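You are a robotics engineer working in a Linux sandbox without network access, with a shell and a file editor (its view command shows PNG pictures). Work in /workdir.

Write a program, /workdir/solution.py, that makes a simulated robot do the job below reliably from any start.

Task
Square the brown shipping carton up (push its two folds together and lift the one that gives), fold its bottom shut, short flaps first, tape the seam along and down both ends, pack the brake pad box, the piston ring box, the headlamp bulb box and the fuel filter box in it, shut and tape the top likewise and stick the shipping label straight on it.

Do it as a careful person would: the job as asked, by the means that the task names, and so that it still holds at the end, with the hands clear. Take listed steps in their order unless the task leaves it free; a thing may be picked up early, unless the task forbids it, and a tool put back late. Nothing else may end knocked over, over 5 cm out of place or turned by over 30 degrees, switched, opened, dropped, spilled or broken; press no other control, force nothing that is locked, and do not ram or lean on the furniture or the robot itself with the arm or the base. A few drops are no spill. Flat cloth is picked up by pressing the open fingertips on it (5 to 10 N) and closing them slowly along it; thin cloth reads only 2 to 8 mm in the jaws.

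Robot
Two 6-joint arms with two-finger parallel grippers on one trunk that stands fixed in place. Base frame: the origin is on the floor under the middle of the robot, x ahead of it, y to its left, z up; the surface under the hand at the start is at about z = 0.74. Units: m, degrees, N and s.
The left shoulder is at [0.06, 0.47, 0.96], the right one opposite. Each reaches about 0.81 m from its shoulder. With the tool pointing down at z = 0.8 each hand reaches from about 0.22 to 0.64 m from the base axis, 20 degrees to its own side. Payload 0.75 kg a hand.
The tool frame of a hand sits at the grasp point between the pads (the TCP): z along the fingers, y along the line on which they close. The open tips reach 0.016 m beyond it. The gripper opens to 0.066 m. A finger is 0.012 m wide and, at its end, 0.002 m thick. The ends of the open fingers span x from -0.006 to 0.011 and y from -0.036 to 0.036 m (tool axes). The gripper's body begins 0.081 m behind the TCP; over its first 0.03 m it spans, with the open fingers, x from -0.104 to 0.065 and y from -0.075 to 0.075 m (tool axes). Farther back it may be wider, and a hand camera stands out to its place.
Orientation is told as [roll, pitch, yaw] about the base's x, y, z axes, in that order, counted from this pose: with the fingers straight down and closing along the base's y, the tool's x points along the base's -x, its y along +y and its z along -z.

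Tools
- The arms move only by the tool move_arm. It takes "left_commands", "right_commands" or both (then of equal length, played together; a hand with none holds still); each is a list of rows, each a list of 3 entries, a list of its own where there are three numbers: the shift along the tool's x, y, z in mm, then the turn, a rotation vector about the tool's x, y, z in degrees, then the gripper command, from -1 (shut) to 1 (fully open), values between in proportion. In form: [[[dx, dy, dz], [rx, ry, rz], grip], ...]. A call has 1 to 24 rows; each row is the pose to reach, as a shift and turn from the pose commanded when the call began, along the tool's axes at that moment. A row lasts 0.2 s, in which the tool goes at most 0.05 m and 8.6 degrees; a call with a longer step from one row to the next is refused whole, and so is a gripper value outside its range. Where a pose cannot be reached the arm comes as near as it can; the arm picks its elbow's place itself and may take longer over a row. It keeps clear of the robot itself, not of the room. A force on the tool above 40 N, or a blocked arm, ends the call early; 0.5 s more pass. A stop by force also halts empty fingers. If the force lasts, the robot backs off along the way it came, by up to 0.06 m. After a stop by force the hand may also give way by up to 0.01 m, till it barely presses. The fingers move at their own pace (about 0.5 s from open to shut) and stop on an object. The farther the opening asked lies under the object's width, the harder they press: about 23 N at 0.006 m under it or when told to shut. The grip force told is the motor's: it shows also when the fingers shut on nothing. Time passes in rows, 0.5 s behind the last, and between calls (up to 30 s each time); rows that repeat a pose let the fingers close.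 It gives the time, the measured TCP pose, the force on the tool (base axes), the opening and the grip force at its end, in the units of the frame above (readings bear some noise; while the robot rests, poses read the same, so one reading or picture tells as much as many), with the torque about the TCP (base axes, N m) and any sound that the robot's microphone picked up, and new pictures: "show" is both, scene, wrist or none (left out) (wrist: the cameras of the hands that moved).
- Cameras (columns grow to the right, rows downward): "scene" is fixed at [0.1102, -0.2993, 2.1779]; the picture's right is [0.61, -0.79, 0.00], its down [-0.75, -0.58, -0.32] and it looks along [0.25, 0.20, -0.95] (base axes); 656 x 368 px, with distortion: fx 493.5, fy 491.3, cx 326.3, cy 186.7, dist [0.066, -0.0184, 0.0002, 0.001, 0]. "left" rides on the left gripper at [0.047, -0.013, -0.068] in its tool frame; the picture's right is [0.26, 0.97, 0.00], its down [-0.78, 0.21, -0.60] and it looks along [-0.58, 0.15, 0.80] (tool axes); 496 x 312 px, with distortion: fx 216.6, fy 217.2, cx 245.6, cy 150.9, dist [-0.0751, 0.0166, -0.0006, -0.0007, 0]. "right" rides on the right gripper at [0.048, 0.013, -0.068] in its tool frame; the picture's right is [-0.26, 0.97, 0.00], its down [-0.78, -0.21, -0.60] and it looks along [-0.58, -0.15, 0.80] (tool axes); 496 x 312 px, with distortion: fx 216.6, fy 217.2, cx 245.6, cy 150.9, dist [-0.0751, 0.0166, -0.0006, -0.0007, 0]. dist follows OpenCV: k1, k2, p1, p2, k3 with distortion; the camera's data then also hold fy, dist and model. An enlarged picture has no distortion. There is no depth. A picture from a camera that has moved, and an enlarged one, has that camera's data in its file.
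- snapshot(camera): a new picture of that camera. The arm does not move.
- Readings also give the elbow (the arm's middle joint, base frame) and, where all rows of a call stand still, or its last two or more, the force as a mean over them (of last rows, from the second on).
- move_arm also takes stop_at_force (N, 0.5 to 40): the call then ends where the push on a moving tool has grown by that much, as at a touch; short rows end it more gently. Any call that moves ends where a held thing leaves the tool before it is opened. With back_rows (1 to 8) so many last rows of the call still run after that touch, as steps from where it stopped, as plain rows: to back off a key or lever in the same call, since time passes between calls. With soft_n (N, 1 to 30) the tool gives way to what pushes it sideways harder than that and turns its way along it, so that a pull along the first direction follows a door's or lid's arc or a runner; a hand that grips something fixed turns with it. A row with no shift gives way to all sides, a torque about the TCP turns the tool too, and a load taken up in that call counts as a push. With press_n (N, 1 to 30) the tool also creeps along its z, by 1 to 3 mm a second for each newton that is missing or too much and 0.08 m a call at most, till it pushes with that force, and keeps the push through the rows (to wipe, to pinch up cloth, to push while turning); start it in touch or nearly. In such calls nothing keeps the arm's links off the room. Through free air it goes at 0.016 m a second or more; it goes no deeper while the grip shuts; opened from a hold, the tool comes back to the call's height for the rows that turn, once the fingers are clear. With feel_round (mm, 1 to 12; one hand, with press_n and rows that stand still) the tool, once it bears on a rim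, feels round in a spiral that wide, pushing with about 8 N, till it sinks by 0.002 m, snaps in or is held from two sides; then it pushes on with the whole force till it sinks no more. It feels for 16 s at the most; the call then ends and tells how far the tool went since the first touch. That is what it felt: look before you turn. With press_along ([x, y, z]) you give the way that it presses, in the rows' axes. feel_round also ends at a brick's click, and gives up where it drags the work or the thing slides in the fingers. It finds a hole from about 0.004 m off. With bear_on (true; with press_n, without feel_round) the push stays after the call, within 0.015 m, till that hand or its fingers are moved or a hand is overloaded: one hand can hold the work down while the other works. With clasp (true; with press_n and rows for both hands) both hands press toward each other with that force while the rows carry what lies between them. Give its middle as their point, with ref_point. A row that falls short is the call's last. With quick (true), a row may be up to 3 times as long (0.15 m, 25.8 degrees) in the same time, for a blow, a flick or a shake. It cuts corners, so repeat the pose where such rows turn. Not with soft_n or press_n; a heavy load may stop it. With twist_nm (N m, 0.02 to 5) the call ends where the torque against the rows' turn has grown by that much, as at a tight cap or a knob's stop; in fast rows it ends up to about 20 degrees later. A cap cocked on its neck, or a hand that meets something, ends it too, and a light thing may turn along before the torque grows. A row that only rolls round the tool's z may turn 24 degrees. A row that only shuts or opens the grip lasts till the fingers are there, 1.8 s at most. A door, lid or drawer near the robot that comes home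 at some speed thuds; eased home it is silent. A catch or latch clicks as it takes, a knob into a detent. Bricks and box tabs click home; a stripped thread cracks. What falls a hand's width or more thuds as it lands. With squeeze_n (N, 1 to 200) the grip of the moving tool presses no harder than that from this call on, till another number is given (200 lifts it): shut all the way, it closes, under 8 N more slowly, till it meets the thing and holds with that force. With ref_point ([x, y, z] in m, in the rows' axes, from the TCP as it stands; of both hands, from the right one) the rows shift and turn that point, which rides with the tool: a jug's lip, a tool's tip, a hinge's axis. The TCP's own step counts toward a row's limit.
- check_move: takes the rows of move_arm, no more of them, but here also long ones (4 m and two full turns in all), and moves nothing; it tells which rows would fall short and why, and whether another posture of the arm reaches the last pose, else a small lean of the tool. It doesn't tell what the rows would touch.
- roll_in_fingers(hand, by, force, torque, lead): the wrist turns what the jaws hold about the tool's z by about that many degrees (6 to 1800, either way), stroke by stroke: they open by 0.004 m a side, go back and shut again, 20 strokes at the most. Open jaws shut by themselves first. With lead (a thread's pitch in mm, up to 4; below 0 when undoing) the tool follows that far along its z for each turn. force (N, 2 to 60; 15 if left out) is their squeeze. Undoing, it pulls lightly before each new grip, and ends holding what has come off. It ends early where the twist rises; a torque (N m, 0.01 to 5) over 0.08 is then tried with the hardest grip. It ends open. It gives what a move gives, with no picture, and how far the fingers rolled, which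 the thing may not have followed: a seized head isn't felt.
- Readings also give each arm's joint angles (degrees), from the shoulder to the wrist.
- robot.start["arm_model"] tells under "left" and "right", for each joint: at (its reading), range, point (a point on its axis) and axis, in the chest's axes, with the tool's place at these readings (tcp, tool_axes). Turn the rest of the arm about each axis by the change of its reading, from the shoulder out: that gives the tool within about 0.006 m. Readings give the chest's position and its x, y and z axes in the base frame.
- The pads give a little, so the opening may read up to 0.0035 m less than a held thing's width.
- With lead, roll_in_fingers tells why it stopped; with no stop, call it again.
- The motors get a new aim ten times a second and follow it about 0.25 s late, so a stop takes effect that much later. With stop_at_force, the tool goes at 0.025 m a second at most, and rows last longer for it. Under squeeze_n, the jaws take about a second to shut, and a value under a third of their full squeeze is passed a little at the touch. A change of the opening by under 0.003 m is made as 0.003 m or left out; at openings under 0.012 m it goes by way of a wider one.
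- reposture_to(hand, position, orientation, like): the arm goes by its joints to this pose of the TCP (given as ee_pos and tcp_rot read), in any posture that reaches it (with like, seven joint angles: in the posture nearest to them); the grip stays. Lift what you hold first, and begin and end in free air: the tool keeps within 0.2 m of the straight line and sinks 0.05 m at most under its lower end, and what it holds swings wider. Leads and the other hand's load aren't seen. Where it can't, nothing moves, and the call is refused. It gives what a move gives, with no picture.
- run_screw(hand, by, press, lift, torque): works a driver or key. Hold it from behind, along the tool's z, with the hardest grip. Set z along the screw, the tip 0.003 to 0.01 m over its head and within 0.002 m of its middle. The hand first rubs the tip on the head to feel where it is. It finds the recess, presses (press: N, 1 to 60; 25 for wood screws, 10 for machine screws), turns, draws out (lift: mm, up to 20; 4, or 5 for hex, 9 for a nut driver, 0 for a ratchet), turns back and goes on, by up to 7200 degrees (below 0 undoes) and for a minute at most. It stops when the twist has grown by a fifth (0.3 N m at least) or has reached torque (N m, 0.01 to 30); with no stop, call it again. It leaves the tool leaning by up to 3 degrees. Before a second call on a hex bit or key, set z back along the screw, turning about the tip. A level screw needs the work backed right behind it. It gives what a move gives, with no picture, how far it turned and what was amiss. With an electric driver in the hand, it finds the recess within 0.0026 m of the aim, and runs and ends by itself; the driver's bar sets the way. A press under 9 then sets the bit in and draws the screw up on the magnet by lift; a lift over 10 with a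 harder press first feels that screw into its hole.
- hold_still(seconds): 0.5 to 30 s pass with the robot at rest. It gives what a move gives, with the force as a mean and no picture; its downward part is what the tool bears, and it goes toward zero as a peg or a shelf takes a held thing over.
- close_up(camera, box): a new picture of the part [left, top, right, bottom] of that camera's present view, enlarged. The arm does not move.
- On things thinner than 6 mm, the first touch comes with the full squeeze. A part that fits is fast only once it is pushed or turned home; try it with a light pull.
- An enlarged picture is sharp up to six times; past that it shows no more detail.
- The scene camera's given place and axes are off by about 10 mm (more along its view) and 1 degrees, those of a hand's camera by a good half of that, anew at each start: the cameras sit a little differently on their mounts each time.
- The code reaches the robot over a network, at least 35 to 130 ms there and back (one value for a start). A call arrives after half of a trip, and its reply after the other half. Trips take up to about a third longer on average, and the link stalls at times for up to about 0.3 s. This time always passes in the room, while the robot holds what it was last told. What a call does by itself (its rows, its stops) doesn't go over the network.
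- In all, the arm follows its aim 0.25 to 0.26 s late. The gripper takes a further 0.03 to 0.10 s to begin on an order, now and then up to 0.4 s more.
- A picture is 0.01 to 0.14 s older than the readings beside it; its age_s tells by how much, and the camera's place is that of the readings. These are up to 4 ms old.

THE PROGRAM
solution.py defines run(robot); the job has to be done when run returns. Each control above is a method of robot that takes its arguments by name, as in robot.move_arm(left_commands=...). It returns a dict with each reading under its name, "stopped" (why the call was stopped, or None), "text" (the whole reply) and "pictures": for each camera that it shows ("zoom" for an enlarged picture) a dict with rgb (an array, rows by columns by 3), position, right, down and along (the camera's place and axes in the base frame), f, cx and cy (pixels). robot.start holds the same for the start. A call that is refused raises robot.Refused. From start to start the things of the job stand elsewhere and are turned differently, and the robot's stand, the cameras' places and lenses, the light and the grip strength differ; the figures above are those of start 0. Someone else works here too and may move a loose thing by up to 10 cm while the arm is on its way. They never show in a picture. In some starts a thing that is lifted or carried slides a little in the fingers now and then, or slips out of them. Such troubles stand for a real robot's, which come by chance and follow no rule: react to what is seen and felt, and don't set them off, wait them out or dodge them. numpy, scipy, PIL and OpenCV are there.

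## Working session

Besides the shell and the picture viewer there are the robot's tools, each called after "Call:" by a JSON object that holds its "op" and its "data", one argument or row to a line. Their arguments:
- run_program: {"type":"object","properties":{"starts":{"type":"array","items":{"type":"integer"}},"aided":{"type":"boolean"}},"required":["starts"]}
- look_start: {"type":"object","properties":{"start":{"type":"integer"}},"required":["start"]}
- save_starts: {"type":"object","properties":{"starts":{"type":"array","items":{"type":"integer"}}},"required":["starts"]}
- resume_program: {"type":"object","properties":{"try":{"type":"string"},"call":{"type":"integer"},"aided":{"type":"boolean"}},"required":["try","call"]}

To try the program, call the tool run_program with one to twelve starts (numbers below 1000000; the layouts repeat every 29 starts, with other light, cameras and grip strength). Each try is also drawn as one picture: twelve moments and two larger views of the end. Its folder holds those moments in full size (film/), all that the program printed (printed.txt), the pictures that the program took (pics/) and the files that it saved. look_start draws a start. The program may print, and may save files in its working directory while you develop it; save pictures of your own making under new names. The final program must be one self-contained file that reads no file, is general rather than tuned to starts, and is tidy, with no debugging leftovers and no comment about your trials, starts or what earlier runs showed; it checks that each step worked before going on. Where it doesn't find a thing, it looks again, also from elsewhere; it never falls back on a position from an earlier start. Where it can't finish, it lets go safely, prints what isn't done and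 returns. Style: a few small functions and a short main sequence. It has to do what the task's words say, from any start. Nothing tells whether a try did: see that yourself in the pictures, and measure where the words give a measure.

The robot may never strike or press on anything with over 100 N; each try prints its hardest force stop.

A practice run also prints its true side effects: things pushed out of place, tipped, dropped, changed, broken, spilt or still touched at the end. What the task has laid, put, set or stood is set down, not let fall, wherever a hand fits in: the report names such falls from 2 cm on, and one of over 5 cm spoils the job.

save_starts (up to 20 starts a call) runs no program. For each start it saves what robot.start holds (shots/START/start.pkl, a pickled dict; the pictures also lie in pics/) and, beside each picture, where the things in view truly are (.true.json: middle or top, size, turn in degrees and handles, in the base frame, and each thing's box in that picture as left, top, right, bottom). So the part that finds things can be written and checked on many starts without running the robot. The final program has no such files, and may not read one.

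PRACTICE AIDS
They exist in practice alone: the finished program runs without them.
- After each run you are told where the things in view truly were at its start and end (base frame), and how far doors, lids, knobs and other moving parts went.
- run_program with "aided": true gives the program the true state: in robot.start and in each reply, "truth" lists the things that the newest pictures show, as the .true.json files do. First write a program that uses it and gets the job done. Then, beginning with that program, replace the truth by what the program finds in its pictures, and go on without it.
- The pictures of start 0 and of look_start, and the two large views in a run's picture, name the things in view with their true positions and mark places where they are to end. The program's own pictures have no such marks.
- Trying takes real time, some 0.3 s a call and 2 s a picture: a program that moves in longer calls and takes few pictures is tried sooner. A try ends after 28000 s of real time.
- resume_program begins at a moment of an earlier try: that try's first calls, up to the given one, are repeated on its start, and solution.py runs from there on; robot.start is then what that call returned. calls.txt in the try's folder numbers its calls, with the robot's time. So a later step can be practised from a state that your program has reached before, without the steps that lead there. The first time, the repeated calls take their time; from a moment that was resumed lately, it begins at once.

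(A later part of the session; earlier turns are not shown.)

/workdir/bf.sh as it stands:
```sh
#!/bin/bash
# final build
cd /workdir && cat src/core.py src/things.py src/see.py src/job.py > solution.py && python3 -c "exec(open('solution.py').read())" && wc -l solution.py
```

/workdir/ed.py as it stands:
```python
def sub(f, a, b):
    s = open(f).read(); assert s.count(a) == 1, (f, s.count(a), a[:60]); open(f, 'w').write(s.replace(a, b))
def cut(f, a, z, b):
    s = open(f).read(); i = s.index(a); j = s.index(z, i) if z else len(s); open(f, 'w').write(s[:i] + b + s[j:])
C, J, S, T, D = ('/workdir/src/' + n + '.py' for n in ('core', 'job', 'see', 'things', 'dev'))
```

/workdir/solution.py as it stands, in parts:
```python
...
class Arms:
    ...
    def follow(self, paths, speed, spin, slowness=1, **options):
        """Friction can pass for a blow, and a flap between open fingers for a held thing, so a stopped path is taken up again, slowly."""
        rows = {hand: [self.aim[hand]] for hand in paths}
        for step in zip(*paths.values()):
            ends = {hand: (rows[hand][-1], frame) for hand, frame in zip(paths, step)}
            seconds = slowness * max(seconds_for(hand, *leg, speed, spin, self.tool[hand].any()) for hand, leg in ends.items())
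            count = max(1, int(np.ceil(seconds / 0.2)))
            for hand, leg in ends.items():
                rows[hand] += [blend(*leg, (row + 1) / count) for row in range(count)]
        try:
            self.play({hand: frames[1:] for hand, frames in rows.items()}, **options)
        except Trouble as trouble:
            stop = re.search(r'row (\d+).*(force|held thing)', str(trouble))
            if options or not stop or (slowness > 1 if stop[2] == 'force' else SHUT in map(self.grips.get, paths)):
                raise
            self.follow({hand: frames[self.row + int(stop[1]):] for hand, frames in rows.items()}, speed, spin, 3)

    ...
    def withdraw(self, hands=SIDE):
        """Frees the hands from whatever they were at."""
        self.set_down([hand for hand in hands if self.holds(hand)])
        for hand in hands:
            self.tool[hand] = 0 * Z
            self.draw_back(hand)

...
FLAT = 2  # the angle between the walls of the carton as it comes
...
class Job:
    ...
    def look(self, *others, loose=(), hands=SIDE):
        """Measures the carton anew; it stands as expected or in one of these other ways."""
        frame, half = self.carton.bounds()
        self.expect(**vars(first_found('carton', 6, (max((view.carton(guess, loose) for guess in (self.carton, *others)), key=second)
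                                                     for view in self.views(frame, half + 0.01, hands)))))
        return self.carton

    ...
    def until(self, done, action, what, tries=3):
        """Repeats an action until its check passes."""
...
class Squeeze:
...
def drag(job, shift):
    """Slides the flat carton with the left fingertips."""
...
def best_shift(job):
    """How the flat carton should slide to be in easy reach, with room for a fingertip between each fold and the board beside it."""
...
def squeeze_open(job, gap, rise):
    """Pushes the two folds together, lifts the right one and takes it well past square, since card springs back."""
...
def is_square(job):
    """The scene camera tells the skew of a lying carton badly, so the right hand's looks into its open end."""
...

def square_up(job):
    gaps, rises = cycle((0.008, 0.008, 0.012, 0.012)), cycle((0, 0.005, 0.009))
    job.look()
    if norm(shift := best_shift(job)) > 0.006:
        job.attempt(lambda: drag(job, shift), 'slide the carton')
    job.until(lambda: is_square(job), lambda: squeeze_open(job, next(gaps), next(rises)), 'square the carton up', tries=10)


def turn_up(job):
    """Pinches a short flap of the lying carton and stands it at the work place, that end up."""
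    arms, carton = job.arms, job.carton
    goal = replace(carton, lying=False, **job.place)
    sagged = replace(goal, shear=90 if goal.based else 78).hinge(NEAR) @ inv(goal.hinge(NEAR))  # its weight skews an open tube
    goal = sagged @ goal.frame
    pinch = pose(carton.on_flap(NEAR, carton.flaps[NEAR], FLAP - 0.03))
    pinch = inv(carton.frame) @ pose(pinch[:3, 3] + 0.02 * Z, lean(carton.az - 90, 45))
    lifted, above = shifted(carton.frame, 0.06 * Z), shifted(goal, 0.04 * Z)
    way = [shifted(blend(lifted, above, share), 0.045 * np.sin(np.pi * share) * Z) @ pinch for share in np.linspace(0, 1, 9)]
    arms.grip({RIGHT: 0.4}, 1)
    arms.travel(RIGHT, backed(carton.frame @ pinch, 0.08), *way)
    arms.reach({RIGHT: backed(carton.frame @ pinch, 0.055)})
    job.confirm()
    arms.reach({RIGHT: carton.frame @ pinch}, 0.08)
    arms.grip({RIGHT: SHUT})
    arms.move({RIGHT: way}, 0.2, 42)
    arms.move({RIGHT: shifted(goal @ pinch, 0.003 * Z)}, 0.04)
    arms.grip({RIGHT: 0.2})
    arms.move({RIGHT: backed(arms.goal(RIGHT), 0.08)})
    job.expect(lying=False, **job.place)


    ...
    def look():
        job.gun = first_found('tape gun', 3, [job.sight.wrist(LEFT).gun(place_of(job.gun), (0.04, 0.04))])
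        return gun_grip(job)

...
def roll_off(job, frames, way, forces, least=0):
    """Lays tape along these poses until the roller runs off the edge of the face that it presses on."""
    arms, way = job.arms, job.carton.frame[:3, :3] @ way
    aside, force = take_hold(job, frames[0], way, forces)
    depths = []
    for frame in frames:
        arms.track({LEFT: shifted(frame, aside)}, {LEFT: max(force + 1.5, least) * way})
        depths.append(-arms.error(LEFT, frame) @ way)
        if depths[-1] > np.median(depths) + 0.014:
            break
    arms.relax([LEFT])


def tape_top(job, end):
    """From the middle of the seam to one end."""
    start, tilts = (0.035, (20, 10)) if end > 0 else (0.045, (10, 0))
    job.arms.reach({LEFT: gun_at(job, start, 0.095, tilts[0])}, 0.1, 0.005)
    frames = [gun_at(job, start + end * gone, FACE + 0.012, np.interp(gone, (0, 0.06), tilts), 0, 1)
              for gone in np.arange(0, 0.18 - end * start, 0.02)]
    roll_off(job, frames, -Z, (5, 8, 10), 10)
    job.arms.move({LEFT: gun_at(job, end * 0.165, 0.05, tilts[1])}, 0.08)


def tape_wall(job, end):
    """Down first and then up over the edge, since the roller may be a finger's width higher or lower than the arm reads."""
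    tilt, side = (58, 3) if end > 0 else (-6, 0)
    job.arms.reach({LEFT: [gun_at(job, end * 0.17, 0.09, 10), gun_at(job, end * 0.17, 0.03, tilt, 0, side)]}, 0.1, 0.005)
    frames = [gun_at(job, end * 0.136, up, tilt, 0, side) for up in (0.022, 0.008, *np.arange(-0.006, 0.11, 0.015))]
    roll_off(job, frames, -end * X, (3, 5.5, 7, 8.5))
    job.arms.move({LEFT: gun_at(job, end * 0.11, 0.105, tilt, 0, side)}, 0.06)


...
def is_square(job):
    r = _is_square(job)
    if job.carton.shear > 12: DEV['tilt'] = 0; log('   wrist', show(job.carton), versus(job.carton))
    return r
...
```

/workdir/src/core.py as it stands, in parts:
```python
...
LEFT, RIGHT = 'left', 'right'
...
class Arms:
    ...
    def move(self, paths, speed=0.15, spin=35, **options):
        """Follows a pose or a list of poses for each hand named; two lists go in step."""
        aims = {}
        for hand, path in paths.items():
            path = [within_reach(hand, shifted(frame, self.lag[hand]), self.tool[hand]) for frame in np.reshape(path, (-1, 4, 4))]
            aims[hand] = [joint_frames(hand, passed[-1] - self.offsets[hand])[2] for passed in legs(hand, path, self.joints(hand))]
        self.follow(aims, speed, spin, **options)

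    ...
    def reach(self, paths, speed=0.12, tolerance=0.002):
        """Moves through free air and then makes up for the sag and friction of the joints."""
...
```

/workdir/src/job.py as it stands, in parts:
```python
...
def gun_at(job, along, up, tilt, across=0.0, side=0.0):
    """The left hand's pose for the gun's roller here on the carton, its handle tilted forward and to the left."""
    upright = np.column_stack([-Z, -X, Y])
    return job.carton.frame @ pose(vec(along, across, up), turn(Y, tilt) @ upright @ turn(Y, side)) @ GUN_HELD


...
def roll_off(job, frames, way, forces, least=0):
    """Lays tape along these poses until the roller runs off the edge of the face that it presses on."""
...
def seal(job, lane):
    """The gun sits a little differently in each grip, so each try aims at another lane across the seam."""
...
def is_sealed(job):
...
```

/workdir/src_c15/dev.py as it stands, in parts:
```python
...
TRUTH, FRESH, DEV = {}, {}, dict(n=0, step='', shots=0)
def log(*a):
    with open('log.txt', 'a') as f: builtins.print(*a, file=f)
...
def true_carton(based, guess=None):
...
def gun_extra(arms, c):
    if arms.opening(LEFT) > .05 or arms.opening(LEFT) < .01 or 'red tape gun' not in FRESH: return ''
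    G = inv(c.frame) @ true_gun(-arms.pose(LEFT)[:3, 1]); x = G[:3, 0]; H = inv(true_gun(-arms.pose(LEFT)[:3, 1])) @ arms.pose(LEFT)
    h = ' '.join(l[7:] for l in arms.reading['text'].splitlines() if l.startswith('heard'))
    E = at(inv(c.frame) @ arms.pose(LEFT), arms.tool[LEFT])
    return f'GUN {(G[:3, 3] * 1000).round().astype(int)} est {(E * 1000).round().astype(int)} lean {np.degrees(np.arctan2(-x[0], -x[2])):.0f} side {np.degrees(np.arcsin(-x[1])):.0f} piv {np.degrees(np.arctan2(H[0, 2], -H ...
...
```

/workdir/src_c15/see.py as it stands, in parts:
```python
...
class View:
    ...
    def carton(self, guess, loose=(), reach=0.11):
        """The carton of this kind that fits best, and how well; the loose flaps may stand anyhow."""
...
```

```bash
cd /workdir && cat runs/163_start171/log.txt | sed 's/  */ /g; s/\[ /[/g' | cut -c1-170
```

```text
== 11 once 828 t=1283
 830 (0.357,-0.005) az 41 sh 92 based fl [91 94 -24 -22] m 61 
 869 tape gun [351 237] 3 m 29 err [-5 -1 0] 0
 916 reached GUN [171 -2 28] est [163 1 26] lean 57 side 4 piv 48 tw 0 F[-5 6 -4] d[0 -1 -1 1 0 2] C [362 -4] 0.0
 921 reached GUN [163 1 20] est [155 3 19] lean 58 side 3 piv 48 tw -0 F[5 -6 -4] d[0 -3 0 1 0 1] C [362 -4] 0.0
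 923 GUN [138 6 15] est [126 7 17] lean 58 side 2 piv 47 tw 1 F[10 -8 -8] d[1 -3 0 2 0 2] C [362 -4] 0.0
 925 GUN [137 5 10] est [118 4 21] lean 55 side 2 piv 47 tw 3 F[10 -7 -7] d[2 -3 -1 2 1 4] C [362 -4] 0.0
 927 GUN [137 6 9] est [114 4 26] lean 54 side 1 piv 47 tw 5 F[4 0 -8] d[2 -2 -1 2 1 4] rip C [362 -4] 0.0
 929 GUN [138 10 8] est [111 3 29] lean 53 side -0 piv 45 tw 6 F[4 1 -6] d[3 -2 0 2 1 5] C [362 -4] 0.0
 931 GUN [138 14 5] est [109 1 27] lean 52 side -2 piv 43 tw 6 F[6 2 -1] d[2 -1 0 2 0 3] C [362 -4] 0.0
 933 GUN [138 16 -22] est [108 3 1] lean 52 side -2 piv 43 tw 6 F[6 -1 0] d[2 -1 0 1 0 4] snap, rip C [362 -4] 0.0
 935 GUN [138 16 -22] est [108 3 1] lean 52 side -2 piv 43 tw 6 F[6 -3 -6] d[2 -2 0 1 1 5] C [362 -4] 0.0
 937 GUN [138 24 -14] est [106 7 10] lean 51 side -3 piv 42 tw 7 F[6 -2 -9] d[2 -3 -1 1 1 6] C [362 -4] 0.0
 939 GUN [138 23 10] est [107 5 35] lean 52 side -3 piv 42 tw 7 F[6 -2 -9] d[2 -3 -1 2 1 5] rip, snap, rip C [362 -3] 0.0
 941 GUN [140 18 26] est [108 2 52] lean 52 side -3 piv 43 tw 7 F[5 -1 -9] d[2 -3 -1 1 1 5] C [362 -3] 0.0
 943 GUN [139 20 44] est [107 2 69] lean 52 side -3 piv 42 tw 7 F[6 -2 -8] d[2 -3 -1 1 1 5] rip C [362 -3] 0.0
 945 GUN [103 20 69] est [76 4 93] lean 55 side -6 piv 42 tw 6 F[0 -3 -9] d[0 -3 -1 1 1 2] C [362 -3] 0.0
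 947 GUN [139 23 56] est [105 6 81] lean 48 side -2 piv 42 tw 7 F[7 -9 -6] d[0 -3 0 1 0 1] C [362 -3] 0.0
 971 reached GUN [-157 3 32] est [-174 4 28] lean -11 side 0 piv 47 tw 3 F[8 9 -7] d[0 -1 -1 0 0 0] C [362 -3] 0.0
 977 reached GUN [-152 7 25] est [-168 6 23] lean -11 side -0 piv 47 tw 3 F[8 10 -7] d[0 -1 -1 0 0 0] C [362 -3] 0.0
 979 GUN [-136 5 4] est [-137 4 6] lean -8 side -1 piv 47 tw -1 F[-9 -9 -5] d[-1 -3 0 -2 0 -2] rip C [362 -3] 0.0
 981 GUN [-136 0 9] est [-131 3 14] lean -7 side 0 piv 48 tw -2 F[-9 -9 -6] d[-2 -3 -1 -1 1 -4] C [362 -3] 0.0
 983 GUN [-134 4 3] est [-127 4 10] lean -7 side -1 piv 47 tw -3 F[-12 -11 -4] d[-2 -3 0 -1 0 -3] C [362 -3] 0.0
 985 GUN [-136 2 -4] est [-126 1 3] lean -6 side -0 piv 47 tw -3 F[-11 -11 -2] d[-1 -3 0 -1 0 -2] C [362 -3] 0.0
 987 GUN [-136 4 -5] est [-123 6 4] lean -5 side 0 piv 48 tw -4 F[-7 -5 -6] d[-1 -3 -1 -1 1 -3] C [362 -3] 0.0
 989 GUN [-136 7 10] est [-123 8 18] lean -5 side -1 piv 47 tw -4 F[-6 -3 -9] d[-1 -3 -1 -1 0 -3] C [362 -3] 0.0
 991 GUN [-136 8 30] est [-123 7 38] lean -6 side -1 piv 47 tw -4 F[-5 -2 -9] d[-1 -3 -2 -1 1 -3] C [362 -3] 0.0
 993 GUN [-131 0 56] est [-117 1 64] lean -6 side 0 piv 48 tw -4 F[-1 2 -7] d[-1 -2 -1 -1 0 -1] C [362 -3] 0.0
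 995 GUN [-110 2 68] est [-111 2 73] lean -11 side -1 piv 47 tw -1 F[0 1 -6] d[-1 -2 -1 -1 0 -1] C [362 -3] 0.0
 997 GUN [-95 2 81] est [-97 1 86] lean -13 side -1 piv 47 tw -1 F[1 1 -7] d[0 -2 -1 0 0 0] C [362 -3] 0.0
 999 GUN [-113 11 74] est [-113 11 78] lean -7 side -2 piv 47 tw -1 F[-8 -13 -1] d[0 -3 0 0 -1 0] C [362 -3] 0.0
 held [2 0 7] f8 [3 1 2] f7 [3 23 0] f8 [1 12 0] f3
 1012 (0.357,-0.006) az 41 sh 92 based m 39 
 BARE tape [48 45 46 41 37 32] [47 44 42] [57 59 60 61 61 60] [4 53 44]
== end call 1023 t 1506.3
```

```bash
cd /workdir && cat > x2.py <<'E'
def tape_wall(job, end):
    b = DEV['step']; DEV['step'] = 'wall%d' % end
    try:
        tilt, side = (58, 3) if end > 0 else (-6, 0)
        job.arms.reach({LEFT: [gun_at(job, end * 0.17, 0.09, 10), gun_at(job, end * 0.17, 0.03, tilt, 0, side)]}, 0.1, 0.005)
        frames = [gun_at(job, end * 0.136, up, tilt, 0, side) for up in (0.022, 0.008, *np.arange(-0.006, 0.11, 0.007))]
        roll_off(job, frames, -end * X, (3, 5.5, 7, 8.5))
        job.arms.move({LEFT: gun_at(job, end * 0.11, 0.105, tilt, 0, side)}, 0.06)
    finally: DEV['step'] = b
def probe(arms, tag=''):
    job = DEV['job']
    r = arms.robot.snapshot(camera='scene'); c = true_carton(job.carton.based)
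    said = ' '.join(l[7:] for l in r['text'].splitlines() if l.startswith('heard'))
    log(' ', DEV['n'], tag, gun_extra(arms, c), '|', said)
def once(job):
    is_sealed(job); seal(job, .003); is_sealed(job)
STEPS = STEPS[:12] + (('x', once),)
E
./b.py -r 163:171:12 -v wall-1,wall1 -x x2.py; tail -1 runs/163_start171/calls.txt
```

```text
resume 163_start171 call 1023
1023 1506.3 s snapshot
```

Call:
{"op": "resume_program", "data": {
  "try": "163_start171",
  "call": 1023,
  "aided": true
}}

```text
start 171: the program ran to its end; ended at 1640 s after 107 calls; force stops 0; side effects: none; picture: runs/164_start171/film.png
truly, at the start (base frame, m): brown shipping carton middle [0.43, -0.038, 0.742], turned -71.0 degrees; brake pad box middle [0.357, -0.495, 0.764], turned 25.0 degrees; brown shipping carton inside top [0.388, -0.053, 0.828], turned -71.0 degrees; piston ring box middle [0.406, -0.582, 0.76], turned 32.0 degrees; headlamp bulb box middle [0.488, -0.422, 0.769], turned 30.0 degrees; fuel filter box middle [0.537, -0.509, 0.768], turned 27.0 degrees; shipping label middle [0.492, 0.415, 0.824], turned -85.0 degrees; brown shipping carton left bottom flap middle [0.334, -0.034, 0.749], turned to 0.0 degrees (shut 90.0, open 0.0); brown shipping carton left wall middle [0.419, -0.005, 0.749], turned to 2.0 degrees (shut 90.0, open 0.0); brown shipping carton front bottom flap middle [0.342, -0.068, 0.742], turned to 0.0 degrees (shut 90.0, open 0.0); brown shipping carton left top flap middle [0.504, 0.024, 0.749], turned to 0.0 degrees (shut 90.0, open 0.0); brown shipping carton front top flap middle [0.519, -0.008, 0.742], turned to 0.0 degrees (shut 90.0, open 0.0); brown shipping carton back bottom flap middle [0.396, -0.229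, 0.752], turned to 0.0 degrees (shut 90.0, open 0.0); red tape gun middle [0.444, 0.263, 0.778], turned 5.0 degrees; brown shipping carton back wall middle [0.485, -0.199, 0.752], turned to 178.0 degrees (shut 90.0, open 0.0); brown shipping carton back top flap middle [0.574, -0.169, 0.752], turned to 0.0 degrees (shut 90.0, open 0.0)
truly, at the end (base frame, m): brown shipping carton middle [0.421, -0.067, 0.792], turned -139.0 degrees; shipping label middle [0.492, 0.415, 0.824], turned -85.0 degrees; brown shipping carton left wall middle [0.454, 0.076, 0.792], turned to 87.8 degrees (shut 90.0, open 0.0); brown shipping carton right wall middle [0.27, -0.083, 0.792], turned to 87.8 degrees (shut 90.0, open 0.0); brown shipping carton left top flap middle [0.423, 0.047, 0.839], turned to 90.4 degrees (shut 90.0, open 0.0); brown shipping carton right top flap middle [0.301, -0.053, 0.839], turned to 90.3 degrees (shut 90.0, open 0.0); red tape gun middle [0.448, 0.264, 0.778], turned 5.0 degrees; brown shipping carton front top flap middle [0.393, -0.034, 0.843], turned to 90.3 degrees (shut 90.0, open 0.0); brown shipping carton back top flap middle [0.331, 0.028, 0.844], turned to 88.9 degrees (shut 90.0, open 0.0); tape board middle [0.44, 0.328, 0.75], turned -85.0 degrees; brown shipping carton back wall middle [0.303, 0.06, 0.792], turned to 92.2 degrees (shut 90.0, open 0.0); label feeder middle [0.518, 0.417, 0.786], turned -85.0 degrees; carton leaflet middle [0.769, -0.048, 0.873], turned -95.0 degrees
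truly, parts that move: brown shipping carton left bottom flap turns from 90 (shut) to 0 (open) degrees: 0 at the start, 0 to 89.8 on the way, 89.8 at the end; brown shipping carton left wall turns from 90 (shut) to 0 (open) degrees: 2 at the start, 2 to 87.8 on the way, 87.8 at the end; brown shipping carton front bottom flap turns from 90 (shut) to 0 (open) degrees: 0 at the start, 0 to 0 on the way, 0 at the end; brown shipping carton left top flap turns from 90 (shut) to 0 (open) degrees: 0 at the start, 0 to 90.5 on the way, 90.4 at the end; brown shipping carton front top flap turns from 90 (shut) to 0 (open) degrees: 0 at the start, -23 to 90.3 on the way, 90.3 at the end; brown shipping carton back bottom flap turns from 90 (shut) to 0 (open) degrees: 0 at the start, 0 to 90.1 on the way, 90 at the end; brown shipping carton back wall turns from 90 (shut) to 0 (open) degrees: 178 at the start, 92.2 to 178 on the way, 92.2 at the end; brown shipping carton back top flap turns from 90 (shut) to 0 (open) degrees: 0 at the start, -22.6 to 90.3 on the way, 88.9 at the end
```

```bash
cd /workdir && cat runs/164_start171/log.txt | sed 's/  */ /g; s/\[ /[/g' | cut -c1-150
```

```text
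== 12 once 1027 t=1507
 1030 (0.357,-0.006) az 41 sh 92 based m 39 
 BARE tape [48 46 44 41 38 34] [51 48 47] [59 59 61 60 60 60] [3 52 46]
 1046 tape gun [358 232] 7 m 29 err [-5 -1 0] 0
 1070 reached GUN [-170 -12 31] est [-175 1 28] lean -7 side 2 piv 50 tw 0 F[7 9 -6] d[0 -1 -1 0 0 0] | 
 1076 reached GUN [-161 -9 22] est [-165 4 20] lean -7 side 2 piv 50 tw 0 F[-3 -2 -2] d[0 -2 0 -1 -1 1] | 
 1078 GUN [-135 -6 7] est [-136 8 5] lean -8 side 2 piv 50 tw -1 F[-10 -12 -4] d[-2 -3 0 -1 0 -2] rip | 
 1080 GUN [-135 -8 17] est [-128 4 19] lean -7 side 1 piv 49 tw -2 F[-2 3 -8] d[-2 -3 0 -2 0 -3] | 
 1082 GUN [-134 -12 10] est [-127 0 12] lean -7 side 2 piv 50 tw -2 F[-10 -9 -3] d[-2 -3 0 -2 0 -2] | 
 1084 GUN [-134 -8 -9] est [-125 3 -6] lean -7 side 2 piv 49 tw -3 F[-11 -11 -2] d[-2 -3 0 -1 0 -3] snap, rip | 
 1086 GUN [-135 -7 -9] est [-124 6 -6] lean -6 side 2 piv 50 tw -4 F[-7 -3 -7] d[-2 -3 -1 -1 0 -3] | 
 1088 GUN [-136 -7 -1] est [-124 7 3] lean -6 side 2 piv 50 tw -4 F[-5 -3 -8] d[-2 -3 -1 -1 0 -3] | 
 1090 GUN [-136 -10 15] est [-124 3 18] lean -6 side 2 piv 50 tw -4 F[-3 1 -8] d[-2 -3 -1 -1 0 -3] | 
 1092 GUN [-136 -10 19] est [-124 4 22] lean -6 side 2 piv 50 tw -4 F[-3 1 -8] d[-2 -3 -1 -1 0 -3] | 
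 1094 GUN [-136 -10 23] est [-123 5 26] lean -6 side 2 piv 50 tw -4 F[-3 -1 -8] d[-2 -3 -1 -2 0 -3] | 
 1096 GUN [-135 -10 36] est [-123 3 39] lean -6 side 2 piv 50 tw -4 F[-3 2 -8] d[-2 -3 -1 -1 0 -3] | 
 1098 GUN [-135 -9 39] est [-123 5 42] lean -6 side 2 piv 50 tw -4 F[-5 -1 -6] d[-1 -3 -1 -1 0 -3] snap, rip | 
 1100 GUN [-135 -10 47] est [-123 2 50] lean -6 side 2 piv 50 tw -4 F[-3 1 -8] d[-1 -3 -1 -1 0 -3] | 
 1102 GUN [-133 -12 54] est [-121 2 58] lean -6 side 2 piv 50 tw -4 F[-5 -3 -6] d[-1 -3 -1 -1 0 -3] rip | 
 1104 GUN [-129 -11 60] est [-118 4 64] lean -7 side 2 piv 50 tw -3 F[-5 -2 -6] d[-1 -3 -1 -1 0 -2] | 
 1106 GUN [-94 -14 73] est [-94 -2 73] lean -12 side 1 piv 50 tw -1 F[1 0 -8] d[0 -3 -1 -1 0 0] | 
 1108 GUN [-111 -5 78] est [-113 8 78] lean -8 side 1 piv 50 tw -0 F[-9 -12 -3] d[0 -3 0 0 -1 0] | 
 held [2 -1 12] f3
 tape [46 45 44 41 35 31] [48 45 43] [57 58 59 62 61 59] [56 52 54]
== end call 1130 t 1640.2
```

```bash
cd /workdir && python3 - <<'E'
from ed import *
sub(J, "for gone in np.arange(0, 0.18 - end * start, 0.02)]", "for gone in np.arange(0, 0.18 - end * start, 0.013)]")
sub(J, "for up in (0.022, 0.008, *np.arange(-0.006, 0.11, 0.015))]", "for up in (0.022, 0.008, -0.006, *np.arange(-0.006, 0.11, 0.007))]")
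sub(J, '''"""Lays tape along these poses until the roller runs off the edge of the face that it presses on."""''',
       '''"""Lays tape along these poses, close enough to leave no gap, until the roller runs off the edge of the face that it presses on."""''')
cut(J, "def square_up(job):", "def turn_up(job):", '''def open_up(job, gap, rise):
    if job.carton.shear == FLAT and norm(shift := best_shift(job)) > 0.006:
        drag(job, shift)
        job.look()
    squeeze_open(job, gap, rise)


def square_up(job):
    gaps, rises = cycle((0.008, 0.008, 0.012, 0.012)), cycle((0, 0.005, 0.009))
    job.until(lambda: is_square(job), lambda: open_up(job, next(gaps), next(rises)), 'square the carton up', tries=10)


''')
sub(J, "        except Trouble as trouble:\n            job.arms.withdraw()", "        except Exception as trouble:\n            job.arms.withdraw()")
E
./bf.sh && python3 -m pyflakes solution.py 2>/dev/null | head; awk 'length > 150' solution.py | wc -l
```

```text
1802 solution.py
0
```

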